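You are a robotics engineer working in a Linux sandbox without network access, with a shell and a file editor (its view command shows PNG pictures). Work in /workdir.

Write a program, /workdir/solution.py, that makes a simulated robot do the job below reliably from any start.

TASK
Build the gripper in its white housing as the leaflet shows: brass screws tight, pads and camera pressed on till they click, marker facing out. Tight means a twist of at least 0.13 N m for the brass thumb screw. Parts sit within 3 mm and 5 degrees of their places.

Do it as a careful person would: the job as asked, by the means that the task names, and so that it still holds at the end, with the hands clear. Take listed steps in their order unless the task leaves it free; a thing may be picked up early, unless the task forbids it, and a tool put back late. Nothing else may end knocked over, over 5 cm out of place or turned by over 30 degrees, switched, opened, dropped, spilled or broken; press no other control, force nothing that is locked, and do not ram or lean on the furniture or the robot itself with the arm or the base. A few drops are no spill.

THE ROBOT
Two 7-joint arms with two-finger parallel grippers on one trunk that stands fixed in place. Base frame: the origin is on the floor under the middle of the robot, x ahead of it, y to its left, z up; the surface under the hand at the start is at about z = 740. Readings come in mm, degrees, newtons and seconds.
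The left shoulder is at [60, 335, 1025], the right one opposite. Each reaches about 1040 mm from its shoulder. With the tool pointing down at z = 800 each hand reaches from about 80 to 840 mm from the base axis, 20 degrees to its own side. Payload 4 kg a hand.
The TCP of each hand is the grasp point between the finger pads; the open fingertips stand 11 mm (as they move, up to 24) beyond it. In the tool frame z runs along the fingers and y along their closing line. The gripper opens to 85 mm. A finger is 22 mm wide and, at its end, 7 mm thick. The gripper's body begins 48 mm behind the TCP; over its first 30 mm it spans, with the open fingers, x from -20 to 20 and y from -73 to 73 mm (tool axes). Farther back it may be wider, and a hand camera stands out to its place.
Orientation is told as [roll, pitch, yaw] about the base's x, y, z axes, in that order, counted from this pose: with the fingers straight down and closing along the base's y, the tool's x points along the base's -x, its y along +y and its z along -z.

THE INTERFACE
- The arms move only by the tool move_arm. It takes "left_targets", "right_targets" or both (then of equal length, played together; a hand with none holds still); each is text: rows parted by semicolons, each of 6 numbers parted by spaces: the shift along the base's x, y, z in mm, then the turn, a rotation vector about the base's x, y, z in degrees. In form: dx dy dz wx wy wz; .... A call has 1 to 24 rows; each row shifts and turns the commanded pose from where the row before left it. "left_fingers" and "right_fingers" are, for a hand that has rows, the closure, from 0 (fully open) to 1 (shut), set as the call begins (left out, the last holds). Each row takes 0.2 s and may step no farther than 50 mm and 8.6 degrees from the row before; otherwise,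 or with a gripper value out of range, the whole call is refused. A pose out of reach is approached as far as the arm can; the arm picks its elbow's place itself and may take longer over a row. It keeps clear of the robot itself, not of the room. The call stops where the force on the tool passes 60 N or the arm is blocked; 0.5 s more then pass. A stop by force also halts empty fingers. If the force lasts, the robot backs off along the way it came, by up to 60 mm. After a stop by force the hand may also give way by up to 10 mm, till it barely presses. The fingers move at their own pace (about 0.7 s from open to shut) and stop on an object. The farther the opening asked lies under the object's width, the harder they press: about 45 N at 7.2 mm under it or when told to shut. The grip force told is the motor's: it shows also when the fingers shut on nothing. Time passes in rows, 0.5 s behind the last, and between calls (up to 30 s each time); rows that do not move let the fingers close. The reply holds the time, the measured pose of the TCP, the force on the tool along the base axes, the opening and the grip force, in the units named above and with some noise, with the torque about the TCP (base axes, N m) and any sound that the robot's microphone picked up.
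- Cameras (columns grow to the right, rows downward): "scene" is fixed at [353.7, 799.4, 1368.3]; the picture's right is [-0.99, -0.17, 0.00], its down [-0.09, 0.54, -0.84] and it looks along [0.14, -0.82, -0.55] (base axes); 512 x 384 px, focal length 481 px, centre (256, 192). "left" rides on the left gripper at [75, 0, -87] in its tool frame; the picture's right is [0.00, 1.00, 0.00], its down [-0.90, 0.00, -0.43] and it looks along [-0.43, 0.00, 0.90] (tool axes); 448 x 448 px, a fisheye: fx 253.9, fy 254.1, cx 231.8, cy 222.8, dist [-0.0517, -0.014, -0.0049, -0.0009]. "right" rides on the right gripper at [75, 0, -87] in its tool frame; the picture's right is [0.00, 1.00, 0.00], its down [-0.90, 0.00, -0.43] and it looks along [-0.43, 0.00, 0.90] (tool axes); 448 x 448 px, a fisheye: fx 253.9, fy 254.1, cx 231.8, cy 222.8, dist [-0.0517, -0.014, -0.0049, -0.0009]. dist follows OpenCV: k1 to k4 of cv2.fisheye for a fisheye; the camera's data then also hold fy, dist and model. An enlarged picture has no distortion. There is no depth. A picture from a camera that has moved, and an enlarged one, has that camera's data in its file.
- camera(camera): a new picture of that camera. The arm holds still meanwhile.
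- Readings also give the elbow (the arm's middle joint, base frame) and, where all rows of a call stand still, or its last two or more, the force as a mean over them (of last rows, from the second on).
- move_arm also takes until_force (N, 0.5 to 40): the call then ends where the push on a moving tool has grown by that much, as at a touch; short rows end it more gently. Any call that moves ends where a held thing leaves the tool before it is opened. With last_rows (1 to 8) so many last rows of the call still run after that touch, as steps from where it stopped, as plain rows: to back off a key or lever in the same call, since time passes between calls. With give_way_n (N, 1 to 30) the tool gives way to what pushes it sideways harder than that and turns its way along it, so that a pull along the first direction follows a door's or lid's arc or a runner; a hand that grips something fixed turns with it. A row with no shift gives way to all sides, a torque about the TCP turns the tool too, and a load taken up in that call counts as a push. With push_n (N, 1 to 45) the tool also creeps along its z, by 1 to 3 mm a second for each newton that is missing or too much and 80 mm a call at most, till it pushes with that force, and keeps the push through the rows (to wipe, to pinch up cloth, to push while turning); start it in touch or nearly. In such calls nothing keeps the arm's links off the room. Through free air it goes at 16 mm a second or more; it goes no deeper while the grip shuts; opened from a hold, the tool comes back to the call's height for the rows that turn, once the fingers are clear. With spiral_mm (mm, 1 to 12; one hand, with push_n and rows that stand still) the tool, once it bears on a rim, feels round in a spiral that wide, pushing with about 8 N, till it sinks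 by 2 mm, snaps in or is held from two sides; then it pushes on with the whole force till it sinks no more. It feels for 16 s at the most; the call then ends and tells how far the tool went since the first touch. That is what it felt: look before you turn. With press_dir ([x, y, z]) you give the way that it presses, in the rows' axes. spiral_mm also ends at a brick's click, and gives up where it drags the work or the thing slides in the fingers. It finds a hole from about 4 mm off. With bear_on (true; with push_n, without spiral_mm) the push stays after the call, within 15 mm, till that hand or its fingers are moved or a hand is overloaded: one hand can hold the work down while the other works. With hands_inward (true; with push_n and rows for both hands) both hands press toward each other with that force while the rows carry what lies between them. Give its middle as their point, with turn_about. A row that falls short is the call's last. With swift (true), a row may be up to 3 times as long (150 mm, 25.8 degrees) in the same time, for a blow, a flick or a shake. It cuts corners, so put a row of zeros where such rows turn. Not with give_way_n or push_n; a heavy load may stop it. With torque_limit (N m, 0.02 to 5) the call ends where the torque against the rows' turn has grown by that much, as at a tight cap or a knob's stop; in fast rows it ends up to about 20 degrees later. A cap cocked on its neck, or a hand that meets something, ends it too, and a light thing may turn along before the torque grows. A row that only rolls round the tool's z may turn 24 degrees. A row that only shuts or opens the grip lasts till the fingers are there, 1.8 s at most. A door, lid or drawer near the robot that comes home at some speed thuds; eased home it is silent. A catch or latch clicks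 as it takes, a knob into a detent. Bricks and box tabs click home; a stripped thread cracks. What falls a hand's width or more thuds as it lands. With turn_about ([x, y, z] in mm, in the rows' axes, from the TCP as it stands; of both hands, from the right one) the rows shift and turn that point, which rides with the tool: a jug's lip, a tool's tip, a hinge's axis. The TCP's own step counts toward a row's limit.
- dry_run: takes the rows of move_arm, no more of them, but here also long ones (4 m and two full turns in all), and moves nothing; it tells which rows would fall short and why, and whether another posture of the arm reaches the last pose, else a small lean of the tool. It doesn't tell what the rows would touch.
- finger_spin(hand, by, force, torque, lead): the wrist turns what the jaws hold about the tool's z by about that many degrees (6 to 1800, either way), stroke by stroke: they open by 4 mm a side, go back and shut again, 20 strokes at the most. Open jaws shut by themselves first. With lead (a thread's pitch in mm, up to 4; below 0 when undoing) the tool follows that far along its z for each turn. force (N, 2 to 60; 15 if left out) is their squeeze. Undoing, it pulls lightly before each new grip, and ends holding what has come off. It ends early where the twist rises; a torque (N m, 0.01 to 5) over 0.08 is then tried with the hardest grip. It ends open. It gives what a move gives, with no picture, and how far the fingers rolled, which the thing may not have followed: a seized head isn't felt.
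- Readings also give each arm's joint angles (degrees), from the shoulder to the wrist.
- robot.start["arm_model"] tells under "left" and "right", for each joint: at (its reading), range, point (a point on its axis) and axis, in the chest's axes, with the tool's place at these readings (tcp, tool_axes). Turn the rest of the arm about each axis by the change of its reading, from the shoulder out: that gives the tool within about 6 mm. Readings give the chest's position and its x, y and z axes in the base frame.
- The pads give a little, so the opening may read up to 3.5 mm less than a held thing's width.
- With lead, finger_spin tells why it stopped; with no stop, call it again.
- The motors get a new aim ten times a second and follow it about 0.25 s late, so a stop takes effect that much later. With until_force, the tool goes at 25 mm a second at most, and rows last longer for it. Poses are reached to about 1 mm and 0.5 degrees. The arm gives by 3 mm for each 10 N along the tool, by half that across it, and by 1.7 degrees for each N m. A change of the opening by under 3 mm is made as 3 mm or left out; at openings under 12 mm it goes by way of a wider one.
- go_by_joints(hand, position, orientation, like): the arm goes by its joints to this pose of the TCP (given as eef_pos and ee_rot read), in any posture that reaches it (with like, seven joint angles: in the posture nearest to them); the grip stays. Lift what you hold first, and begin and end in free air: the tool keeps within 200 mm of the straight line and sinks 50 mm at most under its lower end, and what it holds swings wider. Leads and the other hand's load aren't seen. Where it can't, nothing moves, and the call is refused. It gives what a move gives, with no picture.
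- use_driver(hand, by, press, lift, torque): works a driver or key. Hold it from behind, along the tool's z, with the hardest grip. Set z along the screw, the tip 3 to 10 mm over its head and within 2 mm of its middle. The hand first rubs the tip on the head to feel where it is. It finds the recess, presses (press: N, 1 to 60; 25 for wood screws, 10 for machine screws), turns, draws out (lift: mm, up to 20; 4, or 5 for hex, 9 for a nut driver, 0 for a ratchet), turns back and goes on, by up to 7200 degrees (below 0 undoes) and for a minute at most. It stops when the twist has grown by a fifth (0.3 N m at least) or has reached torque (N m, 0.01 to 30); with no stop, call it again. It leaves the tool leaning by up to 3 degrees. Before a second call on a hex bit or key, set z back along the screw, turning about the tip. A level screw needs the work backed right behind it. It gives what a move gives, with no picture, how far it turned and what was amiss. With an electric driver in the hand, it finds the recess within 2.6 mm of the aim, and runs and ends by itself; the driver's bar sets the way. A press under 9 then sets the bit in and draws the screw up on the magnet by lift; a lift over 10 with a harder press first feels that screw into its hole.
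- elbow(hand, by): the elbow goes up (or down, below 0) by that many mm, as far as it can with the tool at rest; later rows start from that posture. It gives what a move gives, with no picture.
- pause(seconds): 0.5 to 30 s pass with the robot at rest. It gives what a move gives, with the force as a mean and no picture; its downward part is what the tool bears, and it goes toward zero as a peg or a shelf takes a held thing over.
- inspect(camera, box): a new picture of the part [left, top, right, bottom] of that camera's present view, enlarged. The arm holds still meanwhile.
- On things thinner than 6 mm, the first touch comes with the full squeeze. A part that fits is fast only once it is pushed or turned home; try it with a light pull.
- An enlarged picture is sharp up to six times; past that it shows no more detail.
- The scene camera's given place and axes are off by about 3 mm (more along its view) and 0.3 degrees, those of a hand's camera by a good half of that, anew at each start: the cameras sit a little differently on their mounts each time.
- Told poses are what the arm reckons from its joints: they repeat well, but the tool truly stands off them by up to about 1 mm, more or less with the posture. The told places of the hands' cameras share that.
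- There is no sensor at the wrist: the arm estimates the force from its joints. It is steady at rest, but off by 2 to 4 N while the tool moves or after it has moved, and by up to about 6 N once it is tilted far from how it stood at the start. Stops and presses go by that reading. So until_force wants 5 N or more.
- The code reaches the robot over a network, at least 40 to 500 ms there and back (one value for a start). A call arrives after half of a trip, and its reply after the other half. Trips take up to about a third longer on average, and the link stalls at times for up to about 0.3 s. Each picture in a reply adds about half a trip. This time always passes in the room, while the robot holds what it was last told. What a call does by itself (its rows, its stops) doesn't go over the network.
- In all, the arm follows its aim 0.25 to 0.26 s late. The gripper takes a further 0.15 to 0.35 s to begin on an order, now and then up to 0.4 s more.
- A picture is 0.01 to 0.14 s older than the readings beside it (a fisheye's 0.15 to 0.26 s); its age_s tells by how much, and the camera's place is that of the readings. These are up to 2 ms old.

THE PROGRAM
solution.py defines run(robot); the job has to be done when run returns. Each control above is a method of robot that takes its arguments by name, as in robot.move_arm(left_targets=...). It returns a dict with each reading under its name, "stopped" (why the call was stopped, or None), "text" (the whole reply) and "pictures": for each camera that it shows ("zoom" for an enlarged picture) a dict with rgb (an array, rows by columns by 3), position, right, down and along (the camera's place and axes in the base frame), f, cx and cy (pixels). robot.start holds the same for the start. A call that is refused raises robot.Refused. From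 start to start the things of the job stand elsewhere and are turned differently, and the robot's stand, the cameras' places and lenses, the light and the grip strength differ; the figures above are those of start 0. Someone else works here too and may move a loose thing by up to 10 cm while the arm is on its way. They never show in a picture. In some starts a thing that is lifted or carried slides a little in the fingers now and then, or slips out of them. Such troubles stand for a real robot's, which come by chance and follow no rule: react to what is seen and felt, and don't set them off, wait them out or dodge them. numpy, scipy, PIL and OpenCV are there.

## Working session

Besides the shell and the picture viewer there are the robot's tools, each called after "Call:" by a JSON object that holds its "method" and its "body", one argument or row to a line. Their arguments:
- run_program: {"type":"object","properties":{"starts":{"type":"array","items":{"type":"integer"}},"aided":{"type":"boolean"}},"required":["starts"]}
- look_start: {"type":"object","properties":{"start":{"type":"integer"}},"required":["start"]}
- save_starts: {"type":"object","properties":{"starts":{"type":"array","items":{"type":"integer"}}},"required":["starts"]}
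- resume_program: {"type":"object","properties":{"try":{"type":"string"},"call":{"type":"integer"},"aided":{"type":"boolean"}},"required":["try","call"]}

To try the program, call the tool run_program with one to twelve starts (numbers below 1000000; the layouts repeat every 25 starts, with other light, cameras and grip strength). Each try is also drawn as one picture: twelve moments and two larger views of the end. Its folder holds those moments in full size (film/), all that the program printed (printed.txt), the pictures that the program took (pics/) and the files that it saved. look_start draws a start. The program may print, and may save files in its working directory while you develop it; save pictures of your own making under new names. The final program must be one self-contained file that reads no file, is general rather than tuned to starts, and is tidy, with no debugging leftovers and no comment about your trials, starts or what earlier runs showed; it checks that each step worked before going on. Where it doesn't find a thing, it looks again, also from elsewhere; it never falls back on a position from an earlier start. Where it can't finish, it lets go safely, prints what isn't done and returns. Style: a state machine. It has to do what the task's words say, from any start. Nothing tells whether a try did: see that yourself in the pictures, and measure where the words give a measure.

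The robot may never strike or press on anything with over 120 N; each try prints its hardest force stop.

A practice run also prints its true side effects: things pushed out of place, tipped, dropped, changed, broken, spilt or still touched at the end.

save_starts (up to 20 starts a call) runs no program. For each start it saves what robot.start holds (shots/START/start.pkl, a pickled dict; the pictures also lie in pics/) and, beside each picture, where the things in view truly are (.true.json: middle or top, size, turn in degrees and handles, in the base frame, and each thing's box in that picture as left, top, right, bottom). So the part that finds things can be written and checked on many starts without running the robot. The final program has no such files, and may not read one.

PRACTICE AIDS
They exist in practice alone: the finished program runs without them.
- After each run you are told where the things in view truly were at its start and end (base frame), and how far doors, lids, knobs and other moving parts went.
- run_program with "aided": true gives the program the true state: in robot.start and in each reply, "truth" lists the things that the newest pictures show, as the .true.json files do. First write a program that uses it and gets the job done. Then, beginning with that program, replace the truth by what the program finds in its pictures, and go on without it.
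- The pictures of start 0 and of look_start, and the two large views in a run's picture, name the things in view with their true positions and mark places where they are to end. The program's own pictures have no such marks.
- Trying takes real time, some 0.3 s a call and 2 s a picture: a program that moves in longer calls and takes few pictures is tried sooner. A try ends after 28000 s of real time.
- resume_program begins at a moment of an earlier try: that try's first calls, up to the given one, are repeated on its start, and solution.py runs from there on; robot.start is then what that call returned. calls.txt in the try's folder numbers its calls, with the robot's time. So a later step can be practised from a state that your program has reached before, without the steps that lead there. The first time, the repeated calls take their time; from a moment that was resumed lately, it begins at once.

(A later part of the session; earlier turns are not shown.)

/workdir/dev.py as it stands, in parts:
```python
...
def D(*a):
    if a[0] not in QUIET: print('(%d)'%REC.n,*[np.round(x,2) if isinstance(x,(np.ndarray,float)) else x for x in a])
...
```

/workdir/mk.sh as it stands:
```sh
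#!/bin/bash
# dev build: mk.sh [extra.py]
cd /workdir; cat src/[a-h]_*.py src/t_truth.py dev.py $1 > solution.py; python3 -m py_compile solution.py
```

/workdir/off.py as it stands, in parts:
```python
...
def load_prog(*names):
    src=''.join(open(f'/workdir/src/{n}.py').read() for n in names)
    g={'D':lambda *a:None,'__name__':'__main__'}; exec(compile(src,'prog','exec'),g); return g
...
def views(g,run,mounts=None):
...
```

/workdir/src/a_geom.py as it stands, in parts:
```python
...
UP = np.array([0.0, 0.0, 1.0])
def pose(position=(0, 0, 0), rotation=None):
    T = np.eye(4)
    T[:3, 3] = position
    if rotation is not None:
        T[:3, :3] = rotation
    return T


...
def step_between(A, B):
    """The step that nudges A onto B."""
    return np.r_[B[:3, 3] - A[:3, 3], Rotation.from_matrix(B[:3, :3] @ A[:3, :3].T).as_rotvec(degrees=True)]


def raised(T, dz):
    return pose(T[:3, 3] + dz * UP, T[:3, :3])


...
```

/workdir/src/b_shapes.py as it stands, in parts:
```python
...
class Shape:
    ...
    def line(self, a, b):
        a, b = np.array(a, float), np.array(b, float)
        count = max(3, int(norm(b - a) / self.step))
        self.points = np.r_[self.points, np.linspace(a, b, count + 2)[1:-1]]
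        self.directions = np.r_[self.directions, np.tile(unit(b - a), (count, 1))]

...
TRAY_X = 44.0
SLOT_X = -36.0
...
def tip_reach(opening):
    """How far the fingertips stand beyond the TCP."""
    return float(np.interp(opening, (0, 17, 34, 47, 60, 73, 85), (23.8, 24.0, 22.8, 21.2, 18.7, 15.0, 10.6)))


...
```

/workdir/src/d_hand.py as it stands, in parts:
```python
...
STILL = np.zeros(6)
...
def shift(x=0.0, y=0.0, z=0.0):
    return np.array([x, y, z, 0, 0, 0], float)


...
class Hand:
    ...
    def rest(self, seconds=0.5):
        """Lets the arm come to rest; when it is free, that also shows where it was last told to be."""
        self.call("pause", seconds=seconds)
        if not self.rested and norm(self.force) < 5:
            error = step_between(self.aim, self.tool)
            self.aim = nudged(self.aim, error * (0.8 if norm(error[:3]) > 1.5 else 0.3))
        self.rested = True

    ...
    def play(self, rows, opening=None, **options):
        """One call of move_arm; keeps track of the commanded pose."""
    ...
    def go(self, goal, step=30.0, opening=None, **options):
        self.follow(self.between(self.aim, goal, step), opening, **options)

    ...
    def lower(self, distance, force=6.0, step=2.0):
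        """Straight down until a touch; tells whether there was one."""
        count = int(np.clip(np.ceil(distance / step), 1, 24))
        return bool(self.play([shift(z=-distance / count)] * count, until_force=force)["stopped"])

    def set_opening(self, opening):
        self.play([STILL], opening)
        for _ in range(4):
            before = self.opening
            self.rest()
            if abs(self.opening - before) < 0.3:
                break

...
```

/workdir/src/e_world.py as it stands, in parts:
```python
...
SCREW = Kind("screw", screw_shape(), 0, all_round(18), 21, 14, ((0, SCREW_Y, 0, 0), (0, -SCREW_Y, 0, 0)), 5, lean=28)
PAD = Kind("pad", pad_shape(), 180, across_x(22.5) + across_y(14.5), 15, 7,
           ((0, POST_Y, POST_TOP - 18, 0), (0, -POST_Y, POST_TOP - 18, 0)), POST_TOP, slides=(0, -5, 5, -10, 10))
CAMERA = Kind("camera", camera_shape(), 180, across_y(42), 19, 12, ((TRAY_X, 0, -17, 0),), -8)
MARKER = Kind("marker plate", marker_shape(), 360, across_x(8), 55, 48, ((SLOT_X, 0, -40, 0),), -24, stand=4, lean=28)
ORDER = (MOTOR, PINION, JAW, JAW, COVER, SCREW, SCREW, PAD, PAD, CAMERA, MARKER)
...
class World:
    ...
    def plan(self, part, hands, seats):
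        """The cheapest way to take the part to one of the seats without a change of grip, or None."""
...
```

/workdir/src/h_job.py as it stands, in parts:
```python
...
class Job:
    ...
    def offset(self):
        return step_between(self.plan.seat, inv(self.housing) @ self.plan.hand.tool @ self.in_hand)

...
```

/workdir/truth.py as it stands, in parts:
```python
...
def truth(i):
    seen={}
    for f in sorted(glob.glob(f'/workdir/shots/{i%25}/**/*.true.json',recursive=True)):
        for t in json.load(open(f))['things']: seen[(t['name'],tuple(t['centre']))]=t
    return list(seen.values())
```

```bash
cd /workdir && cat src/f_calib.py src/h_job.py src/t_truth.py
```

```text
# ----------------------------------------------------------------------------------------------
# Finding the housing, and with it how each camera truly sits on its hand.
# ----------------------------------------------------------------------------------------------

WORK_AREA = ((630, 0), (630, 170), (630, -170), (480, 0), (480, 250), (480, -250))
MAT_HEIGHT = 740.0
HOUSING_CORNERS = np.array(list(itertools.product(span(29), span(82), (0, -20))), float)


def find_housing(hand):
    """Looks down on the work area, from one place after another."""
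    height = MAT_HEIGHT + HOUSING_HEIGHT
    for x, y in WORK_AREA:
        point = np.array([x, y, height])
        hand.go(hand.vantage(point, 380), 45.0)
        view = hand.look(point, 230)
        scans = [scan(view, HOUSING, [flat(*blob, yaw) for yaw in range(-20, 21, 4)], table_grid(40, 2.5), grain=2)
                 for blob in blobs(view, LIGHT, height, 40)]
        fits = [fit(view, HOUSING, T, T, (5, 5, 5, 0.5, 0.5, 3), reach=4)
                for _, T in sorted(scans, key=lambda result: -result[0])[:4]]
        best = max(fits, key=lambda found: found.support * min(found.count, 150), default=None)
        if best and best.support > 0.78 and best.count > 120:
            return best.pose
    raise Trouble("the housing is nowhere in sight")


def calibrate(hand, housing):
    """Sets the hand's camera mount and its own reckoning of the housing, from views all round."""
    sightings = []
    for winding, lean in ((180, 13), (250, 0), (300, 22), (180, 32), (60, 22), (110, 0)):
        hand.go(hand.vantage(housing[:3, 3], 235, winding, lean), 45.0)
        view = hand.look(apply(housing, HOUSING_CORNERS), 14)
        _, T = scan(view, HOUSING, [housing], grid((10, 1), (10, 1), (0, 1)), grain=1)
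        T = fit(view, HOUSING, T, T, (5, 5, 5, 1, 1, 1), reach=3).pose
        found = fit(view, HOUSING, T, T, (5, 5, 5, 1, 1, 1), reach=1)
        D('calib', found.support, found.count, found.pose[:3, 3], tilt_of(found.pose))
        if found.support > 0.7:
            sightings.append((view.tool, apply(inv(view.camera) @ found.pose, HOUSING_CORNERS)))
    if len(sightings) < 4:
        raise Trouble(f"the {hand.side} camera does not show the housing well")

    def misses(steps):
        mount, T = nudged(hand.told_mount, steps[:6]), nudged(housing, steps[6:])
        rows = [steps[:6] / (2, 2, 2, 0.25, 0.25, 0.25), nudged(housing, steps[6:])[:2, 2] / np.radians(0.1)]
        for tool, seen in sightings:
            reckoned = apply(inv(tool @ mount) @ T, HOUSING_CORNERS)
            rows.append((reckoned[:, :2] / reckoned[:, 2:] * seen[:, 2:] - seen[:, :2]).ravel() / 0.4)
        return np.concatenate(rows)

    solution = least_squares(misses, np.zeros(12))
    hand.mount, hand.housing = nudged(hand.told_mount, solution.x[:6]), nudged(housing, solution.x[6:])
    D('mount', solution.x[:6], 'rms', 0.4 * np.sqrt(np.mean(solution.fun[8:] ** 2)), 'housing', hand.housing[:3, 3], yaw_of(hand.housing), tilt_of(hand.housing))
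# ----------------------------------------------------------------------------------------------
# The job, as a state machine: each state is a method that returns the next state.
# ----------------------------------------------------------------------------------------------

ON_TABLE = (3, 3, 0.15, 0.05, 0.05, 5)
ANCHORS = {PINION: MOTOR, SCREW: COVER, PAD: JAW}


def corners(shape, T):
    return apply(T, list(itertools.product(*zip(shape.skin.min(axis=0), shape.skin.max(axis=0)))))


def yawed(T, angles):
    return [T @ flat(0, 0, 0, angle) for angle in angles]


class Job:
    def __init__(self, robot):
        self.hands = [Hand(robot, "right"), Hand(robot, "left")]
        self.world = World()
        self.part = self.plan = self.in_hand = None

    def run(self, state=None):
        state = state or self.prepare
        while state:
            ON_STATE(self, state)
            state = state()

    def prepare(self):
        for hand in self.hands:
            hand.go_home_by_joints()
        housing = find_housing(self.hands[0])
        for hand in self.hands:
            calibrate(hand, housing)
            hand.go(hand.home, 45.0)
        return self.survey

    def survey(self):
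        truth_world(self.world, self.hands[0])
        return self.choose

    def choose(self):
        """The next part by the leaflet, and the hand and the grip for it."""
        done = sum(part.fast for part in self.world.parts)
        if done == len(ORDER):
            return self.finish
        kind = ORDER[done]
        seats = [T for seat in self.world.free_seats(kind) for T in kind.alike(seat)]
        plans = [(self.world.plan(part, self.hands, seats), part) for part in self.world.loose(kind)]
        self.plan, self.part = min(((plan, part) for plan, part in plans if plan), key=lambda pair: pair[0].cost)
        D('plan', self.plan.hand.side, self.plan.cost, self.plan.detour, self.plan.seat[:3, 3], yaw_of(self.plan.seat), self.plan.grip[:3, 3], tool_yaw(self.plan.grip), 180 - tilt_of(self.plan.grip))
        return self.approach

    def take_turn(self, hand):
        for other in self.hands:
            if other is not hand and norm(step_between(other.aim, other.home)) > 10:
                self.world.travel(other, other.home)

    def approach(self):
        """Looks at the part from close by."""
        hand, part, plan = self.plan.hand, self.part, self.plan
        self.take_turn(hand)
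        solids = self.world.solids(hand)
        take = part.pose @ plan.grip
        for height in range(50, 150, 10):
            lookout = hand.within_reach(nudged(take, shift(*(-35 * unit(take[:2, 0])), height)))
            if gap(apply(lookout, gripper_skin(round(plan.open_to_take))), solids) > 12:
                break
        self.world.travel(hand, lookout, opening=plan.open_to_take)
        view = hand.look(corners(part.kind.shape, part.pose), 12)
        others = self.world.solids(hand, without=[part])
        start = raised(part.pose, hand.housing[2, 3] - HOUSING_HEIGHT + part.kind.stand - part.pose[2, 3])
        score, T = scan(view, part.kind.shape, yawed(start, range(-9, 10, 3)), table_grid(6, 0.5), others, grain=0.4)
        found = fit(view, part.kind.shape, T, T, ON_TABLE, others, reach=1.0)
        D('close look', score, found.support, found.count, found.colour, step_between(part.pose, found.pose))
        SHOW(view, [(part.kind.shape, found.pose)], others)
        part.pose = found.pose
        return self.grasp

    def grasp(self):
        hand, part, plan = self.plan.hand, self.part, self.plan
        kind = part.kind
        take = part.pose @ plan.grip
        *aside, above = way_out(take, plan.detour, kind.height - kind.tip_z + 6)
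        self.world.travel(hand, above)
        for goal in aside + [take]:
            hand.go(goal, 4.0, until_force=7)
        hand.set_opening(0)
        if abs(hand.opening - plan.width + 1.5) > 3:
            raise Trouble(f"the {kind.name} is not in the fingers")
        view = hand.look(corners(kind.shape, part.pose), 4)
        others = self.world.solids(hand, without=[part])
        found = fit(view, kind.shape, part.pose, part.pose, (1, 1, 0.15, 0.3, 0.3, 2), others, reach=1.2)
        self.in_hand = inv(view.tool) @ found.pose
        D('gripped', hand.opening, found.support, found.count, step_between(part.pose, found.pose), 'vs plan', step_between(inv(plan.grip), self.in_hand))
        SHOW(view, [(kind.shape, found.pose)], others)
        return self.carry

    def tool_for(self, T, height=None):
        """The tool pose that puts the held part at T, or straight above it, in the housing's frame."""
        T = T if height is None else raised(T, height - T[2, 3])
        return self.housing @ T @ inv(self.in_hand)

    def carry(self):
        hand, part, plan = self.plan.hand, self.part, self.plan
        self.housing = hand.housing
        for goal in way_out(hand.aim, plan.detour, 22):
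            hand.go(goal, 6.0)
        self.world.travel(hand, self.tool_for(plan.seat, max(part.kind.mouth, 0) + 18), part, self.in_hand)
        return self.align

    def align(self):
        hand, part, plan = self.plan.hand, self.part, self.plan
        kind = part.kind
        if hand.opening < plan.width - 5:
            raise Dropped(f"the {kind.name} has slipped out")
        hand.rest()
        held = hand.tool @ self.in_hand
        view = hand.look(corners(kind.shape, held), 4)
        held = view.tool @ self.in_hand
        found = fit(view, kind.shape, held, held, (1, 0.3, 1, 0.3, 2, 0.5), axes=view.tool[:3, :3], reach=1.0)
        D('in hand', found.support, found.count, step_between(self.in_hand, inv(view.tool) @ found.pose))
        SHOW(view, [(kind.shape, found.pose)])
        mouth = apply(hand.housing, (*plan.seat[:2, 3], min(kind.mouth, 0) if kind is not PAD else kind.mouth))
        view = hand.look(mouth, 45)
        load = placed(kind.shape.solids, held)
        anchor = min(self.world.seated(ANCHORS.get(kind)), key=lambda other: norm(other.seat[:2, 3] - plan.seat[:2, 3]), default=None)
        shape, seat = (anchor.kind.shape, anchor.seat) if anchor else (HOUSING, np.eye(4))
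        others = joined([load, self.world.solids(hand, without=[anchor or HOUSING])])
        T = hand.housing @ seat
        found = fit(view, shape, T, T, (0.7, 0.7, 0.1, 0.03, 0.03, 0.2), others, reach=1.2)
        D('anchor', found.support, found.count, step_between(T, found.pose))
        SHOW(view, [(shape, found.pose)], others)
        self.housing = found.pose @ inv(seat)
        return self.insert

    def height(self):
        """Of the held part's origin, in the housing's frame."""
        return (inv(self.housing) @ self.plan.hand.tool @ self.in_hand)[2, 3]

    def offset(self):
        return step_between(self.plan.seat, inv(self.housing) @ self.plan.hand.tool @ self.in_hand)

    def insert(self):
        hand, part, plan = self.plan.hand, self.part, self.plan
        kind = part.kind
        over = self.tool_for(plan.seat, kind.mouth + 2)
        hand.go(over, 5.0)
        touched = hand.lower(self.height() - plan.seat[2, 3] + 3)
        D('lowered', touched, self.offset(), hand.force)
        HOOK(self)
        return self.release

    def release(self):
        hand, part, plan = self.plan.hand, self.part, self.plan
        hand.set_opening(plan.open_to_leave)
        part.seat, part.fast = plan.seat, True
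        hand.go(hand.within_reach(raised(hand.aim, part.kind.height - part.kind.tip_z + 15)), 8.0)
        return self.check

    def check(self):
        hand, part, plan = self.plan.hand, self.part, self.plan
        T = hand.housing @ part.seat
        lookout = hand.within_reach(nudged(hand.aim, shift(*(-25 * unit(hand.aim[:2, 0])), 20)))
        self.world.travel(hand, lookout)
        view = hand.look(corners(part.kind.shape, T), 12)
        others = self.world.solids(hand, without=[part])
        found = fit(view, part.kind.shape, T, T, (1, 1, 1, 0.5, 0.5, 3), others, reach=1.5)
        D('seated', found.support, found.count, step_between(T, found.pose))
        SHOW(view, [(part.kind.shape, found.pose)], others)
        return self.choose

    def finish(self):
        for hand in self.hands:
            self.world.travel(hand, hand.home)


def run(robot):
    Job(robot).run()


def truth_world(world, hand):
    import os, sys; sys.path.insert(0, '/workdir')
    from truth import truth
    n = int(os.environ.get('START') or os.getcwd().split('start')[-1].split('_')[0])
    table = hand.housing[2, 3] - HOUSING_HEIGHT
    names = {'gripper motor': MOTOR, 'brass pinion': PINION, 'toothed jaw': JAW, 'gripper cover': COVER, 'marker plate': MARKER,
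             'finger pad': PAD, 'brass thumb screw': SCREW, 'wrist camera': CAMERA}
    for t in truth(n):
        k = names.get(t['name'])
        if not k: continue
        c, yaw = np.array(t['centre']), t['yaw']
        if k is JAW: c = c + turn(z=yaw) @ (27, -8.5, 0); yaw -= 90
        elif k in (COVER, CAMERA, MARKER, PAD): yaw += 90
        world.parts.append(Part(k, flat(c[0], c[1], table + k.stand, yaw)))
        if k is MARKER: world.fixtures.append((MARKER_HOLDER, world.parts[-1].pose))
    world.fixtures.append((LEAFLET, hand.housing @ pose((165, 10, -HOUSING_HEIGHT), turn(y=30))))
```

```bash
cd /workdir && cat x.py off.py replay.py truth.py t_plan.py mont.py src/t_survey.py; ls runs; ls runs/019_start7; cat shots/7/*scene*.true.json | head -c 3000; ls shots/7
```

```text
RESUME=('011_start7',200,'choose'); QUIET=('settle','STATE')
ORDER=tuple(k for k in ORDER if k is not SCREW)
def HOOK(job):
    h=job.plan.hand; k=job.part.kind
    if k in(CAMERA,MARKER):
        h.lower(12,force=7,step=1); D('more',job.offset(),h.force)
_rel=Job.release
def release(job):
    h=job.plan.hand; k=job.part.kind; T=h.tool@job.in_hand
    _rel(job)
    if k in(PAD,CAMERA):
        op=0 if k is PAD else 35
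        h.set_opening(op)
        top=pose(T[:3,3]+UP*((22 if k is PAD else 25)+3)-tip_reach(op)*h.aim[:3,2],h.aim[:3,:3])
        h.go(top,5); h.lower(8); D('on top',h.tool[2,3]-top[2,3]+3)
        for f in (12,20,28):
            h.play([STILL]*4,push_n=f,press_dir=[0,0,-1]); D('pushed',f,h.tool[2,3]-top[2,3]+3)
        h.go(raised(h.aim,15),5); D('up',step_between(h.aim,h.tool))
    return job.check
Job.release=release
import pickle,sys,os,numpy as np
sys.path.insert(0,'/workdir')
def load_prog(*names):
    src=''.join(open(f'/workdir/src/{n}.py').read() for n in names)
    g={'D':lambda *a:None,'__name__':'__main__'}; exec(compile(src,'prog','exec'),g); return g
def rec(run): return pickle.load(open(f'/workdir/runs/{run}/rec.pkl','rb'))[:2]
class Fake:
    def __init__(s,start): s.start=start
def views(g,run,mounts=None):
    start,log=rec(run); H={h:g['Hand'](Fake(start),h) for h in('left','right')}; out=[]
    for i,(n,k,r) in enumerate(log):
        for h in H.values():
            if h.side+'_eef_pos' in r: h.note(r)
        if n=='inspect' and k['camera'] in H:
            h=H[k['camera']]; p=r['pictures']['zoom']
            tool=g['pose'](h.tool[:3,3],h.told_camera(p)[:3,:3]@h.told_mount[:3,:3].T)
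            v=g['View'](p,tool,mounts[h.side] if mounts else h.mount,h.opening,h.mat_tint); h.mat_tint=v.mat_tint; v.side=h.side; v.n=i+1; out.append(v)
    return out
def prog():
    import types
    m=types.ModuleType('prog'); sys.modules['prog']=m; g=m.__dict__
    exec(compile(open('/workdir/solution.py').read(),'/workdir/solution.py','exec'),g); return g
def snap(g,run,n,name=None):
    S=pickle.load(open(f'/workdir/runs/{run}/snaps.pkl','rb'))
    k=max(a for a in S if a<=n); nm,b=[s for s in S[k] if name in(None,s[0])][-1]
    job=g['Job'].__new__(g['Job']); job.__dict__.update(g['_load'](b)); return job
def view(g,run,n,job=None):
    R=pickle.load(open(f'/workdir/runs/{run}/rec.pkl','rb')); base=R[2] if len(R)>2 else 0
    nm,k,r=R[1][n-1-base]; job=job or snap(g,run,n-1); h=[h for h in job.hands if h.side==k['camera']][0]
    for a,b,c in R[1][:n-base]:
        if h.side+'_eef_pos' in c: h.note(c)
    p=r['pictures']['zoom']; tool=g['pose'](h.tool[:3,3],h.told_camera(p)[:3,:3]@h.told_mount[:3,:3].T)
    return g['View'](p,tool,h.mount,h.opening,h.mat_tint)
def plane(v,T,xs,ys,res=0.06,grid=2):
    import cv2
    a=np.arange(*xs,res); b=np.arange(ys[1],ys[0],-res); A,B=np.meshgrid(a,b)
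    uv=v.project(np.stack([A,B,0*A],-1)@T[:3,:3].T+T[:3,3]).astype(np.float32)
    im=cv2.remap(v.rgb,uv[...,0],uv[...,1],cv2.INTER_CUBIC); o=im.copy()
    for t in np.arange(-100,100,grid):
        x=int(round((t-xs[0])/res)); y=int(round((ys[1]-t)/res))
        cv2.line(o,(x,0),(x,2000),(0,255,255),1); cv2.line(o,(0,y),(2000,y),(0,255,255),1)
    im=cv2.addWeighted(im,.8,o,.2,0)
    for t in np.arange(-100,100,grid):
        x=int(round((t-xs[0])/res)); y=int(round((ys[1]-t)/res))
        cv2.putText(im,'%g'%t,(x+1,10),0,.33,(255,255,0)); cv2.putText(im,'%g'%t,(0,y-1),0,.33,(255,255,0))
    return im
"""replay.py run [call [state]] : offline replay of solution.py on a recorded run; overlays go to my/ov"""
import sys,os,pickle,shutil
run=sys.argv[1]; os.environ['START']=run.split('start')[-1]
R=pickle.load(open(f'/workdir/runs/{run}/rec.pkl','rb'))
if len(R)==2: R=(*R,0)
g={'__name__':'prog'}; import types; m=types.ModuleType('prog'); sys.modules['prog']=m; g=m.__dict__
exec(compile(open('/workdir/solution.py').read(),'/workdir/solution.py','exec'),g)
g['RESUME']=(run,int(sys.argv[2]),*sys.argv[3:4]) if len(sys.argv)>2 else None
os.chdir('/workdir/my'); shutil.rmtree('ov',ignore_errors=True)
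g['run'](None,R)
if os.environ.get('SAVE'): pickle.dump(g['SNAPS'],open(f'/workdir/runs/{run}/snaps.pkl','wb'))
import json,glob,numpy as np
def truth(i):
    seen={}
    for f in sorted(glob.glob(f'/workdir/shots/{i%25}/**/*.true.json',recursive=True)):
        for t in json.load(open(f))['things']: seen[(t['name'],tuple(t['centre']))]=t
    return list(seen.values())
import sys,os,time; sys.path.insert(0,'/workdir')
from off import *
g=load_prog('a_geom','b_shapes','c_vision','d_hand','e_world','f_calib','t_truth'); globals().update({k:v for k,v in g.items() if k[0]!='_'})
from truth import truth
for s in range(12):
    start,log=rec(f'010_start{s}'); hands=[Hand(Fake(start),h) for h in('left','right')]
    c=[t['centre'] for t in truth(s) if t['name']=='cover screw holder'][0]
    for h in hands: h.housing=flat(c[0]+30,c[1]+180,818.5)
    os.environ['START']=str(s); w=World(); truth_world(w,hands[0]); out=[]; t0=time.time()
    for k in ORDER:
        part=w.loose(k)[0]; seats=[A for T in w.free_seats(k) for A in k.alike(T)]
        p=w.plan(part,hands,seats)
        if p: out.append('%s %s%d%s(%.0f)'%(k.name[:3],p.hand.side[0].upper(),round(180-tilt_of(p.grip)),'d%d'%p.detour if p.detour else '',p.cost)); part.seat=p.seat
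        else: out.append('%s NONE'%k.name[:3]); part.seat=seats[0]
    print(s,c[0]+30,c[1]+180,' '.join(out),'%.0fs'%(time.time()-t0))
import sys,glob
from PIL import Image, ImageDraw
def mont(files,out,cols=3,scale=1.0):
    ims=[Image.open(f).convert('RGB') for f in files]
    w=int(max(i.width for i in ims)*scale); h=int(max(i.height for i in ims)*scale)
    W=Image.new('RGB',(w*cols,h*((len(ims)+cols-1)//cols)))
    for k,(f,im) in enumerate(zip(files,ims)):
        im=im.resize((int(im.width*scale),int(im.height*scale)),Image.LANCZOS)
        ImageDraw.Draw(im).text((3,3),f.split('/')[-1],fill=(255,255,0))
        W.paste(im,(w*(k%cols),h*(k//cols)))
    W.save(out)
if __name__=='__main__':
    mont(sys.argv[4:],sys.argv[1],int(sys.argv[2]),float(sys.argv[3]))

def run(robot):
    L,R=Hand(robot,'left'),Hand(robot,'right')
    L.go_home_by_joints(); R.go_home_by_joints()
    P=np.array([620,0,818.]); R.go(R.vantage(P,380),45)
    v=R.look(P,230)
    hs=housing_shape(); best=(0,None)
    for b in blobs(v,LIGHT,818,40):
        s=scan(v,hs,[flat(*b,y) for y in range(-12,13,4)],table_grid(40,2.5),grain=2)
        if s[0]>best[0]: best=s
    f=fit(v,hs,best[1],best[1],(5,5,5,.5,.5,3),reach=4); H=f.pose; D('housing',best[0],f.support,f.colour,H[:3,3],yaw_of(H),v.mat_tint)
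    for h,ys in ((R,(-230,-80)),(L,(230,80))):
        for y,xs in zip(ys,((-190,-40,110),(110,-40,-190))):
            for x in xs:
                P=apply(H,(x,y,-60))
                h.go(h.vantage(P,310),45); h.look(P,125)
        h.go(h.home,45)
002_start0
003_start0
004_start0
005_start0
006_start0
007_start0
008_start0
009_start0
009_start1
010_start0
010_start1
010_start10
010_start11
010_start2
010_start3
010_start4
010_start5
010_start6
010_start7
010_start8
010_start9
011_start7
012_start7
013_start7
014_start7
015_start7
016_start7
017_start7
018_start7
019_start7
calls.txt
film
film.png
ov
pics
printed.txt
rec.pkl
snaps.pkl
solution.py
pics
start.pklcat: 'shots/7/*scene*.true.json': No such file or directory
```

View /workdir/start0/pics/000_scene.png

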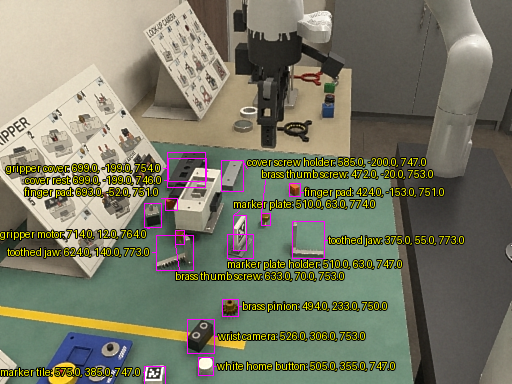

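```bash
cd /workdir && cat runs/019_start7/printed.txt | cut -c1-330 | tail -40; python3 -c "
from truth import truth
for t in truth(7): print(t['name'],t['centre'],t.get('size'),t.get('yaw'))
"
```

```text
(200) plan left 0.08 -0.0 [ 0.  36.  37.5] 180.0 [ 0.    0.   30.97] -0.0 0.0
(204) close look 1.01 0.89 73 0.81 [-0.63  0.3  -1.67  0.01  0.02  0.18]
(209) gripped 14.0 0.83 30 [-0.34  0.81 -0.48  0.25  0.52  0.33] vs plan [-0.83 -0.26  0.82 -0.24 -0.63 -0.27]
(213) in hand 0.8 30 [-0.12 -0.03  0.66  0.02  2.18 -0.03]
(214) anchor 0.91 57 [-0.45  0.47  0.03 -0.   -0.    0.02]
(216) lowered False [ 0.27  0.02  0.44  0.1  -0.34 -0.24] [0.2 0.5 4.7]
   [223] move_a {'until_force': 6.0} [614.7, 16.9, 902.5] [0.9, 1.1, 0.9] 0.0 stopped in row 4 (left hand): touch
(223) on top 1.0
(224) pushed 12 0.6
   [225] move_a {'push_n': 20, 'press_dir': [0, 0, -1]} [615.4, 16.5, 901.2] [-1.7, 3.1, 19.0] 0.0 heard: snap
(225) pushed 20 -0.3
(226) pushed 28 -0.3
(227) made up [ 0.3   0.   14.8  -0.3  -0.2  -0.31]
(229) made up [ 2.   -1.2   7.4  -0.3  -0.2   0.09]
real 36 s, cpu 1 s
Traceback (most recent call last):
  File "solution.py", line 1349, in run
    job=Job.__new__(Job); job.__dict__.update(FRESH()); job.__dict__.update(_load(b)); job.run(getattr(job,name))
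                                                                                       ~~~~~~~^^^^^^^^^^^^^^^^^^^
  File "solution.py", line 1119, in run
    state = state()
  File "solution.py", line 1374, in release
    h.go(raised(h.aim,15),5); D('up',step_between(h.aim,h.tool))
    ~~~~^^^^^^^^^^^^^^^^^^^^
  File "solution.py", line 786, in go
    self.follow(self.between(self.aim, goal, step), opening, **options)
    ~~~~~~~~~~~^^^^^^^^^^^^^^^^^^^^^^^^^^^^^^^^^^^^^^^^^^^^^^^^^^^^^^^^
  File "solution.py", line 783, in follow
    raise Trouble(f"the {self.side} hand is held off its goal")
<run_path>.Trouble: the left hand is held off its goal
gripper motor [691.0, 102.0, 764.0] [28.0, 28.0, 49.0] 80.0
brass pinion [708.0, -61.0, 750.0] [28.0, 28.0, 21.0] 146.0
toothed jaw [559.0, 191.0, 773.0] [62.0, 33.0, 66.0] 171.0
toothed jaw [479.0, 161.0, 773.0] [62.0, 33.0, 66.0] 106.0
gripper cover [679.0, -194.0, 754.0] [164.0, 58.0, 5.0] -83.0
marker plate [535.0, 4.0, 774.0] [46.0, 8.0, 60.0] -93.0
finger pad [462.0, -26.0, 751.0] [15.0, 23.0, 22.0] 65.0
finger pad [388.0, -66.0, 751.0] [15.0, 23.0, 22.0] 65.0
brass thumb screw [480.0, -275.0, 753.0] [18.0, 18.0, 26.0] 178.0
brass thumb screw [415.0, -272.0, 753.0] [18.0, 18.0, 26.0] -13.0
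wrist camera [673.0, 194.0, 753.0] [42.0, 22.0, 26.0] 69.0
cover screw holder [585.0, -200.0, 747.0] [120.0, 32.0, 14.0] -90.0
white home button [505.0, 355.0, 747.0] [22.0, 22.0, 15.0] -90.0
cover rest [679.0, -194.0, 746.0] [108.0, 70.0, 12.0] -83.0
marker tile [575.0, 385.0, 747.0] [26.0, 26.0, 15.0] -78.0
black grip button [505.0, 415.0, 747.0] [22.0, 22.0, 15.0] -90.0
```

```bash
cd /workdir && python3 - <<'E'
import re
p='src/d_hand.py'; s=open(p).read()
s=s.replace('''    def set_opening(self, opening):''','''    def push(self, force, **options):
        """Presses straight down, from a touch; tells whether something was heard to snap home."""
        reply = self.play([STILL] * 4, push_n=force, press_dir=[0, 0, -1], **options)
        return any(line.startswith("heard") and ("snap" in line or "click" in line) for line in reply["text"].split("\\n"))

    def ease_off(self):
        """Rises until the tool follows; after a push the commanded pose lies well below the true one."""
        start = self.tool[2, 3]
        for _ in range(8):
            self.play([shift(z=4)] * 3)
            if self.tool[2, 3] > start + 1.5:
                break
        self.rest()
        self.aim = self.tool.copy()

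    def set_opening(self, opening):''')
open(p,'w').write(s)
E
cat > x.py <<'E'
RESUME=('011_start7',200,'choose'); QUIET=('settle','STATE')
ORDER=tuple(k for k in ORDER if k is not SCREW)
def HOOK(job):
    h=job.plan.hand; k=job.part.kind
    if k in(CAMERA,MARKER):
        h.lower(12,force=7,step=1); D('more',job.offset(),h.force)
_rel=Job.release
def release(job):
    h=job.plan.hand; k=job.part.kind; T=h.tool@job.in_hand
    _rel(job)
    if k in(PAD,CAMERA):
        op=0 if k is PAD else 35
        h.set_opening(op)
        top=pose(T[:3,3]+UP*((22 if k is PAD else 25)+3)-tip_reach(op)*h.aim[:3,2],h.aim[:3,:3])
        h.go(top,5); h.lower(8); D('on top',h.tool[2,3]-top[2,3]+3)
        for f in (12,20,28):
            r=h.push(f); D('pushed',f,r,h.tool[2,3]-top[2,3]+3)
            if r: break
        h.ease_off(); D('eased',h.tool[2,3]-top[2,3]+3)
        h.go(raised(h.aim,15),5); D('up',step_between(h.aim,h.tool))
    return job.check
Job.release=release
E
./mk.sh x.py
```

```text
(no output)
```

Call:
{"method": "resume_program", "body": {
  "try": "011_start7",
  "call": 200
}}

```text
start 7: the program ran to its end; ended at 538 s after 122 calls; force stops 0; side effects: none; picture: runs/020_start7/film.png
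truly, at the start (base frame, mm): gripper motor middle [691.0, 102.0, 764.0], turned 80.0 degrees; brass pinion middle [708.0, -61.0, 750.0], turned 146.0 degrees; toothed jaw middle [559.0, 191.0, 773.0], turned 171.0 degrees; toothed jaw middle [479.0, 161.0, 773.0], turned 106.0 degrees; gripper cover middle [679.0, -194.0, 754.0], turned -83.0 degrees; marker plate middle [535.0, 4.0, 774.0], turned -93.0 degrees; finger pad middle [462.0, -26.0, 751.0], turned 65.0 degrees; finger pad middle [388.0, -66.0, 751.0], turned 65.0 degrees; brass thumb screw middle [480.0, -275.0, 753.0], turned 178.0 degrees; brass thumb screw middle [415.0, -272.0, 753.0], turned -13.0 degrees; wrist camera middle [673.0, 194.0, 753.0], turned 69.0 degrees; cover screw holder middle [585.0, -200.0, 747.0], turned -90.0 degrees; white home button middle [505.0, 355.0, 747.0], turned -90.0 degrees; cover rest middle [679.0, -194.0, 746.0], turned -83.0 degrees; marker tile middle [575.0, 385.0, 747.0], turned -78.0 degrees; black grip button middle [505.0, 415.0, 747.0], turned -90.0 degrees
truly, at the end (base frame, mm): gripper motor middle [616.0, -20.0, 800.0], turned 0.0 degrees; brass pinion middle [616.0, -20.0, 818.0], turned -179.0 degrees; toothed jaw middle [623.0, -28.0, 841.0], turned -90.0 degrees; toothed jaw middle [608.0, -11.0, 841.0], turned 90.0 degrees; gripper cover middle [615.0, -20.0, 821.0], turned -90.0 degrees; marker plate middle [579.0, -20.0, 814.0], turned -89.0 degrees; finger pad middle [616.0, 16.0, 867.0], turned 90.0 degrees; finger pad middle [615.0, -55.0, 867.0], turned 91.0 degrees; brass thumb screw middle [480.0, -275.0, 753.0], turned 178.0 degrees; brass thumb screw middle [415.0, -272.0, 753.0], turned -13.0 degrees; wrist camera middle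 [659.0, -20.0, 819.0], turned 90.0 degrees; black ring light middle [470.0, -487.0, 747.0], turned -90.0 degrees; blue camera body middle [367.0, -610.0, 761.0], turned -80.0 degrees; green run button middle [505.0, 475.0, 747.0], turned -90.0 degrees; black grip button middle [505.0, 415.0, 747.0], turned -90.0 degrees; white home button middle [505.0, 355.0, 747.0], turned -90.0 degrees
.02  0.01] [-0.3 -0.7  2.5]
(255) on top -5.0
(256) pushed 12 False -13.5
   [257] move_a {'push_n': 20, 'press_dir': [0, 0, -1]} [616.0, -56.8, 902.0] [-3.7, -3.4, 18.7] 0.0 heard: snap
(257) pushed 20 True -14.5
(260) eased -3.7
(261) up [ 0.  -0.4  0.5  0.   0.   0. ]
(264) seated 1.0 79 [ 0.04  0.17 -0.42 -0.22  0.06  0.67]
(264) plan left 0.86 -0.0 [ 44.   0. -17.] 180.0 [ 0.94  0.   34.45] -0.0 3.5
(268) close look 0.97 0.74 150 0.9 [-0.43 -0.18 -1.18  0.    0.02  0.17]
(273) gripped 42.1 0.77 128 [-0.19  0.29  0.07  0.15  0.49  0.09] vs plan [-0.   -0.16  0.   -0.16 -0.39  0.13]
(277) in hand 0.74 128 [ 0.13  0.02  0.24 -0.01  1.27 -0.04]
(278) anchor 0.64 14 [ 0.02  0.32 -0.12  0.    0.01 -0.35]
   [280] move_a {'until_force': 6.0} [657.1, -20.1, 841.4] [0.9, 0.6, 2.0] 42.1 stopped in row 7 (left hand): touch
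(280) lowered True [-0.47 -0.22  6.31  0.19  0.01 -0.14] [0.9 0.6 2. ]
   [281] move_a {'until_force': 7} [657.0, -20.3, 841.4] [1.1, 0.7, 1.5] 42.1 stopped in row 7 (left hand): touch
(281) more [-0.56 -0.42  6.31  0.19  0.01 -0.14] [1.1 0.7 1.5]
   [288] move_a {'until_force': 6.0} [657.2, -20.1, 856.3] [1.3, 0.1, 2.1] 34.8 stopped in row 4 (left hand): touch
(288) on top 1.72
(289) pushed 12 False 1.22
   [290] move_a {'push_n': 20, 'press_dir': [0, 0, -1]} [657.1, -20.5, 854.6] [-4.0, 3.6, 18.4] 36.5 heard: snap
(290) pushed 20 True 0.02
   [291] move_a {} [656.8, -20.0, 855.1] [1.1, 0.6, 2.2] 34.8 stopped in row 3 (left hand): the held thing left the tool; the commanded pose is now the measured one
(293) eased 11.92
(294) up [-0.4  -0.8   0.4  -0.1   0.   -0.01]
(297) seated 0.79 140 [-0.4   0.03  4.66  0.    0.38 -0.36]
(297) plan right 1.9 0.0 [-36.   0. -40.] 0.0 [ 0.    0.   71.89] -90.0 0.0
(301) close look 1.1 0.86 130 0.82 [ 1.81  0.16 -0.15  0.01  0.07  0.09]
(306) gripped 8.1 0.94 89 [-0.3   0.51  0.    0.27  0.3   0.09] vs plan [-0.16 -0.26  0.19  0.29  0.25  0.41]
(310) in hand 0.9 102 [-0.98 -0.01  0.53  0.03 -0.56 -0.03]
(311) anchor 0.85 20 [ 0.74 -0.45  0.03 -0.01  0.    0.51]
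   [313] move_a {'until_force': 6.0} [580.2, -20.0, 856.8] [-1.4, -0.5, 2.0] 8.1 stopped in row 10 (right hand): touch
(313) lowered True [-0.82  0.44  5.51  0.21  0.21 -0.33] [-1.4 -0.5  2. ]
   [314] move_a {'until_force': 7} [580.2, -20.2, 856.8] [-1.0, -0.4, 1.9] 8.1 stopped in row 7 (right hand): touch
(314) more [-0.82  0.24  5.51  0.21  0.22 -0.23] [-1.  -0.4  1.9]
(320) seated 0.96 104 [-0.46 -0.31  4.84  0.12  0.12  0.59]
real 183 s, cpu 3 s
```

```bash
cd /workdir && cat runs/020_start7/printed.txt | cut -c1-250 | head -32; python3 mont.py my/m.png 3 0.5 runs/020_start7/ov/{264,278,297,310,311,320}.jpg
```

```text
(200) plan left 0.08 -0.0 [ 0.  36.  37.5] 180.0 [ 0.    0.   30.97] -0.0 0.0
(204) close look 1.02 0.93 72 0.81 [-0.54  0.44 -1.65  0.02  0.03  0.21]
(209) gripped 14.0 0.89 28 [-0.52  0.43 -0.13  0.21  0.56 -0.9 ] vs plan [-1.    0.11  0.04 -0.36 -0.67  0.91]
(213) in hand 0.86 28 [-0.06  0.03  0.38  0.03  1.37 -0.44]
(214) anchor 0.93 57 [-0.62  0.33  0.04 -0.01 -0.    0.01]
(216) lowered False [ 0.55  0.13  0.3   0.1  -0.29  0.1 ] [0.7 0.3 6.1]
   [223] move_a {'until_force': 6.0} [614.6, 16.2, 902.8] [-0.4, 1.2, 2.0] 0.0 stopped in row 4 (left hand): touch
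(223) on top 1.43
(224) pushed 12 False 0.73
   [225] move_a {'push_n': 20, 'press_dir': [0, 0, -1]} [614.8, 16.4, 901.3] [-3.2, 1.9, 19.6] 0.0 heard: snap
(225) pushed 20 True -0.07
(228) eased 8.83
(229) up [ 0.2 -0.2 -0.1  0.   0.   0. ]
(232) seated 0.82 74 [ 0.76  0.28  0.08 -0.06 -0.12  0.49]
(232) plan right 0.32 -0.0 [  0.  -36.   37.5] 180.0 [ 0.    0.   30.61] 90.0 0.0
(236) close look 0.78 0.99 77 0.17 [ 1.58  0.15 -0.36 -0.01  0.01 -0.74]
(241) gripped 21.6 1.0 39 [-0.16 -0.33 -0.28 -0.79  0.41  0.02] vs plan [-1.02 -0.13  0.47  0.17 -0.96  0.17]
(245) in hand 0.85 39 [-0.19 -0.    0.3  -0.02  0.24  0.07]
(246) anchor 0.88 68 [-0.22 -0.29 -0.06 -0.01 -0.02 -0.  ]
   [248] move_a {'until_force': 6.0} [615.9, -56.0, 901.8] [-0.3, -0.7, 2.5] 22.4 stopped in row 7 (right hand): touch
(248) lowered True [ 0.21 -0.13 14.04  0.1   0.02  0.01] [-0.3 -0.7  2.5]
(255) on top -5.0
(256) pushed 12 False -13.5
   [257] move_a {'push_n': 20, 'press_dir': [0, 0, -1]} [616.0, -56.8, 902.0] [-3.7, -3.4, 18.7] 0.0 heard: snap
(257) pushed 20 True -14.5
(260) eased -3.7
(261) up [ 0.  -0.4  0.5  0.   0.   0. ]
(264) seated 1.0 79 [ 0.04  0.17 -0.42 -0.22  0.06  0.67]
(264) plan left 0.86 -0.0 [ 44.   0. -17.] 180.0 [ 0.94  0.   34.45] -0.0 3.5
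(268) close look 0.97 0.74 150 0.9 [-0.43 -0.18 -1.18  0.    0.02  0.17]
(273) gripped 42.1 0.77 128 [-0.19  0.29  0.07  0.15  0.49  0.09] vs plan [-0.   -0.16  0.   -0.16 -0.39  0.13]
(277) in hand 0.74 128 [ 0.13  0.02  0.24 -0.01  1.27 -0.04]
```

View /workdir/my/m.png

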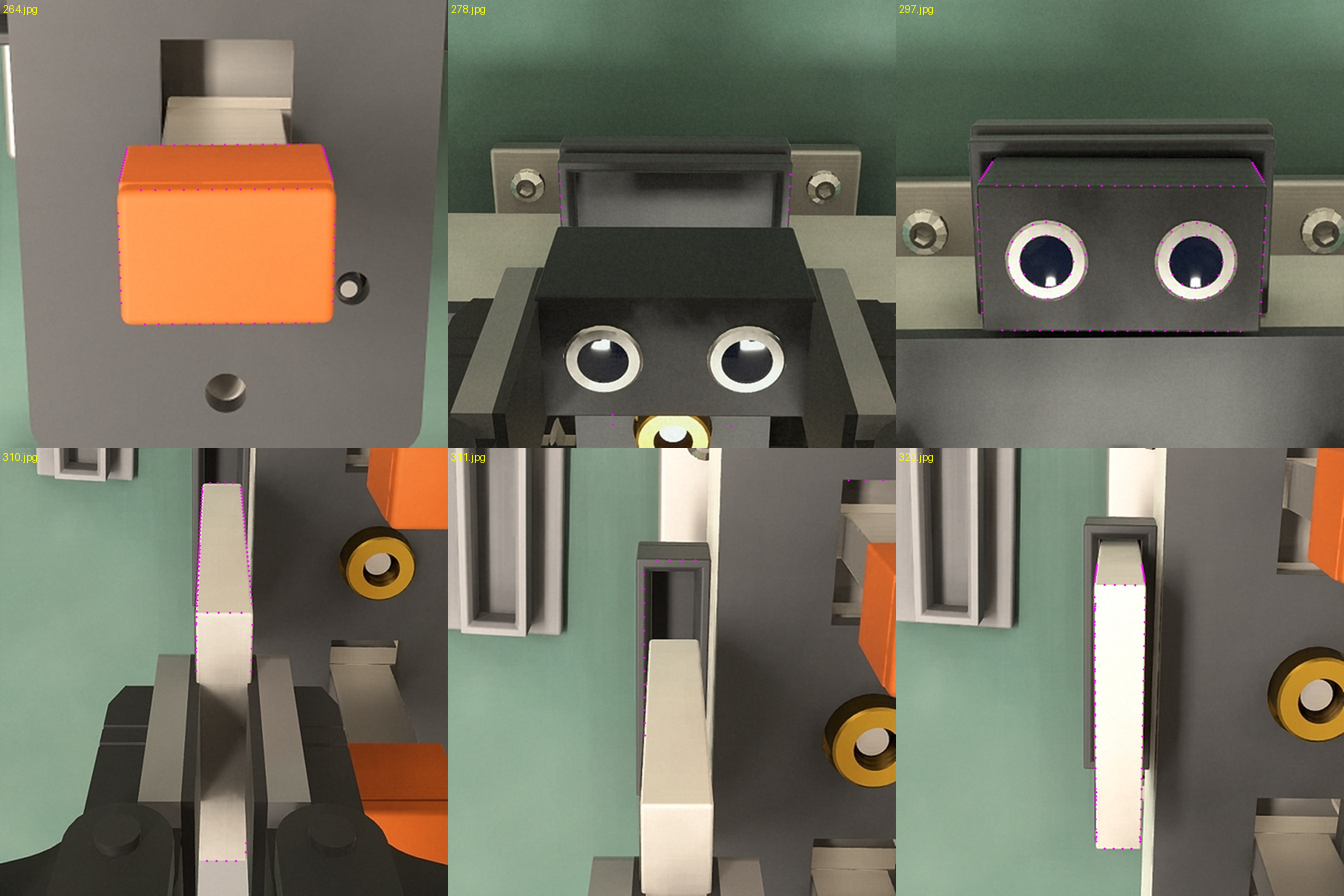

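View /workdir/runs/020_start7/film.png

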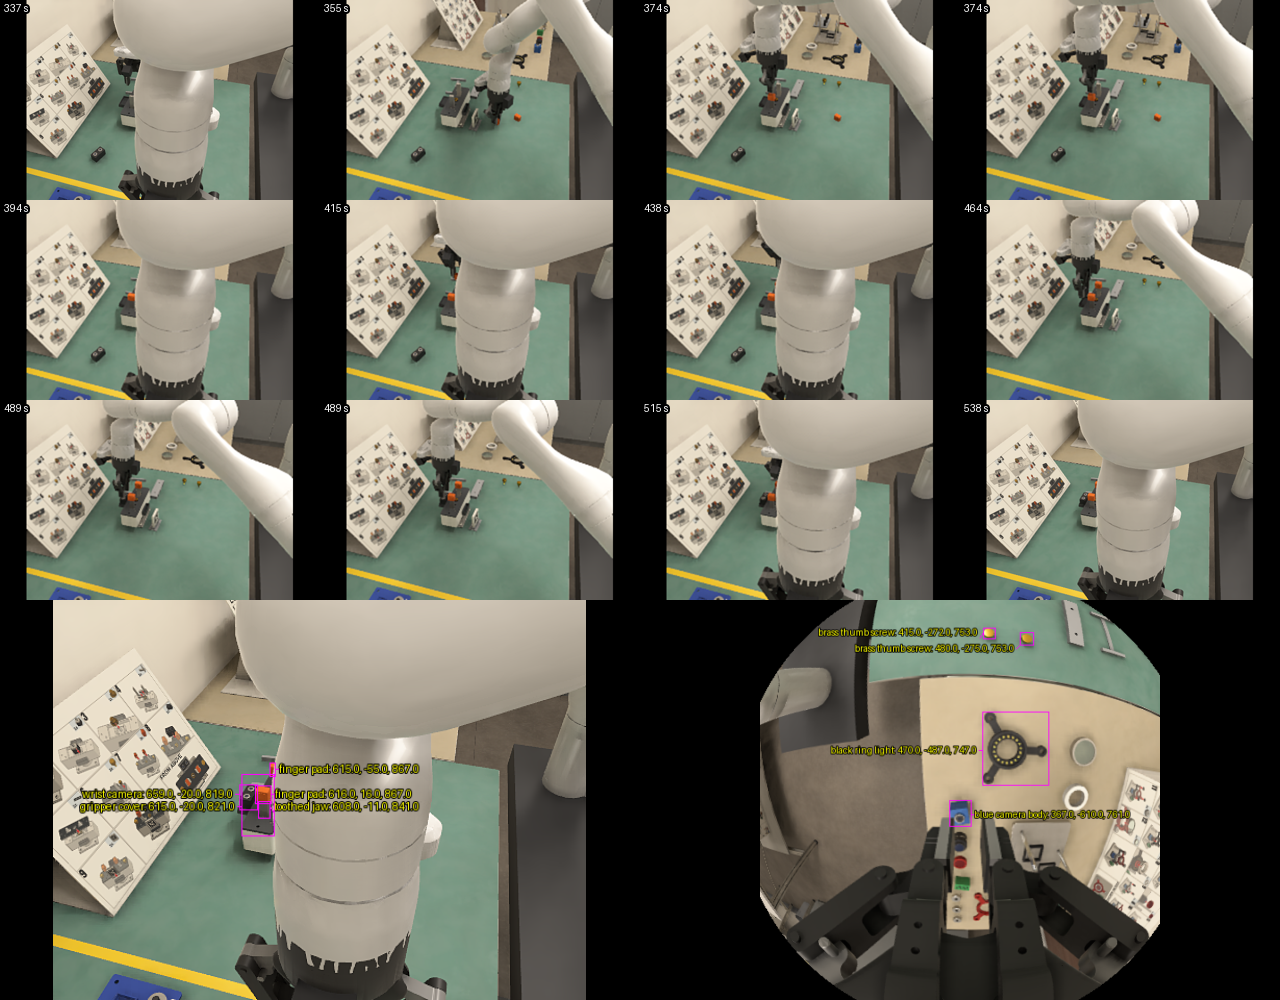

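```bash
cd /workdir && python3 - <<'E'
p='src/e_world.py'; s=open(p).read()
s=s.replace("((TRAY_X, 0, -17, 0),), -8)","((TRAY_X, 0, -12.5, 0),), -8)").replace("((SLOT_X, 0, -40, 0),)","((SLOT_X, 0, -34.5, 0),)")
open(p,'w').write(s)
E
cat > t1.py <<'E'
from off import *
import cv2
g=load_prog('a_geom','b_shapes','c_vision','d_hand','e_world','f_calib'); globals().update({k:v for k,v in g.items() if k[0]!='_'})
vs=views(g,'010_start%s'%sys.argv[1])
print([(v.n,v.side,tuple(v.size),round(v.f)) for v in vs])
ims=[cv2.resize(v.rgb,(360,360),interpolation=cv2.INTER_AREA) for v in vs]+[np.zeros((360,360,3),np.uint8)]*3
cv2.imwrite('my/m.png',np.vstack([np.hstack(ims[i*4:i*4+4]) for i in range(4)])[...,::-1])
E
python3 t1.py 4
```

```text
[(5, 'right', (np.int64(448), np.int64(448)), 201), (8, 'right', (np.int64(448), np.int64(448)), 425), (11, 'right', (np.int64(448), np.int64(448)), 425), (14, 'right', (np.int64(448), np.int64(448)), 427), (17, 'right', (np.int64(448), np.int64(448)), 425), (20, 'right', (np.int64(448), np.int64(448)), 424), (23, 'right', (np.int64(448), np.int64(448)), 425), (27, 'left', (np.int64(448), np.int64(448)), 425), (30, 'left', (np.int64(448), np.int64(448)), 425), (33, 'left', (np.int64(448), np.int64(448)), 429), (36, 'left', (np.int64(448), np.int64(448)), 425), (39, 'left', (np.int64(448), np.int64(448)), 425), (42, 'left', (np.int64(448), np.int64(448)), 426)]
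```

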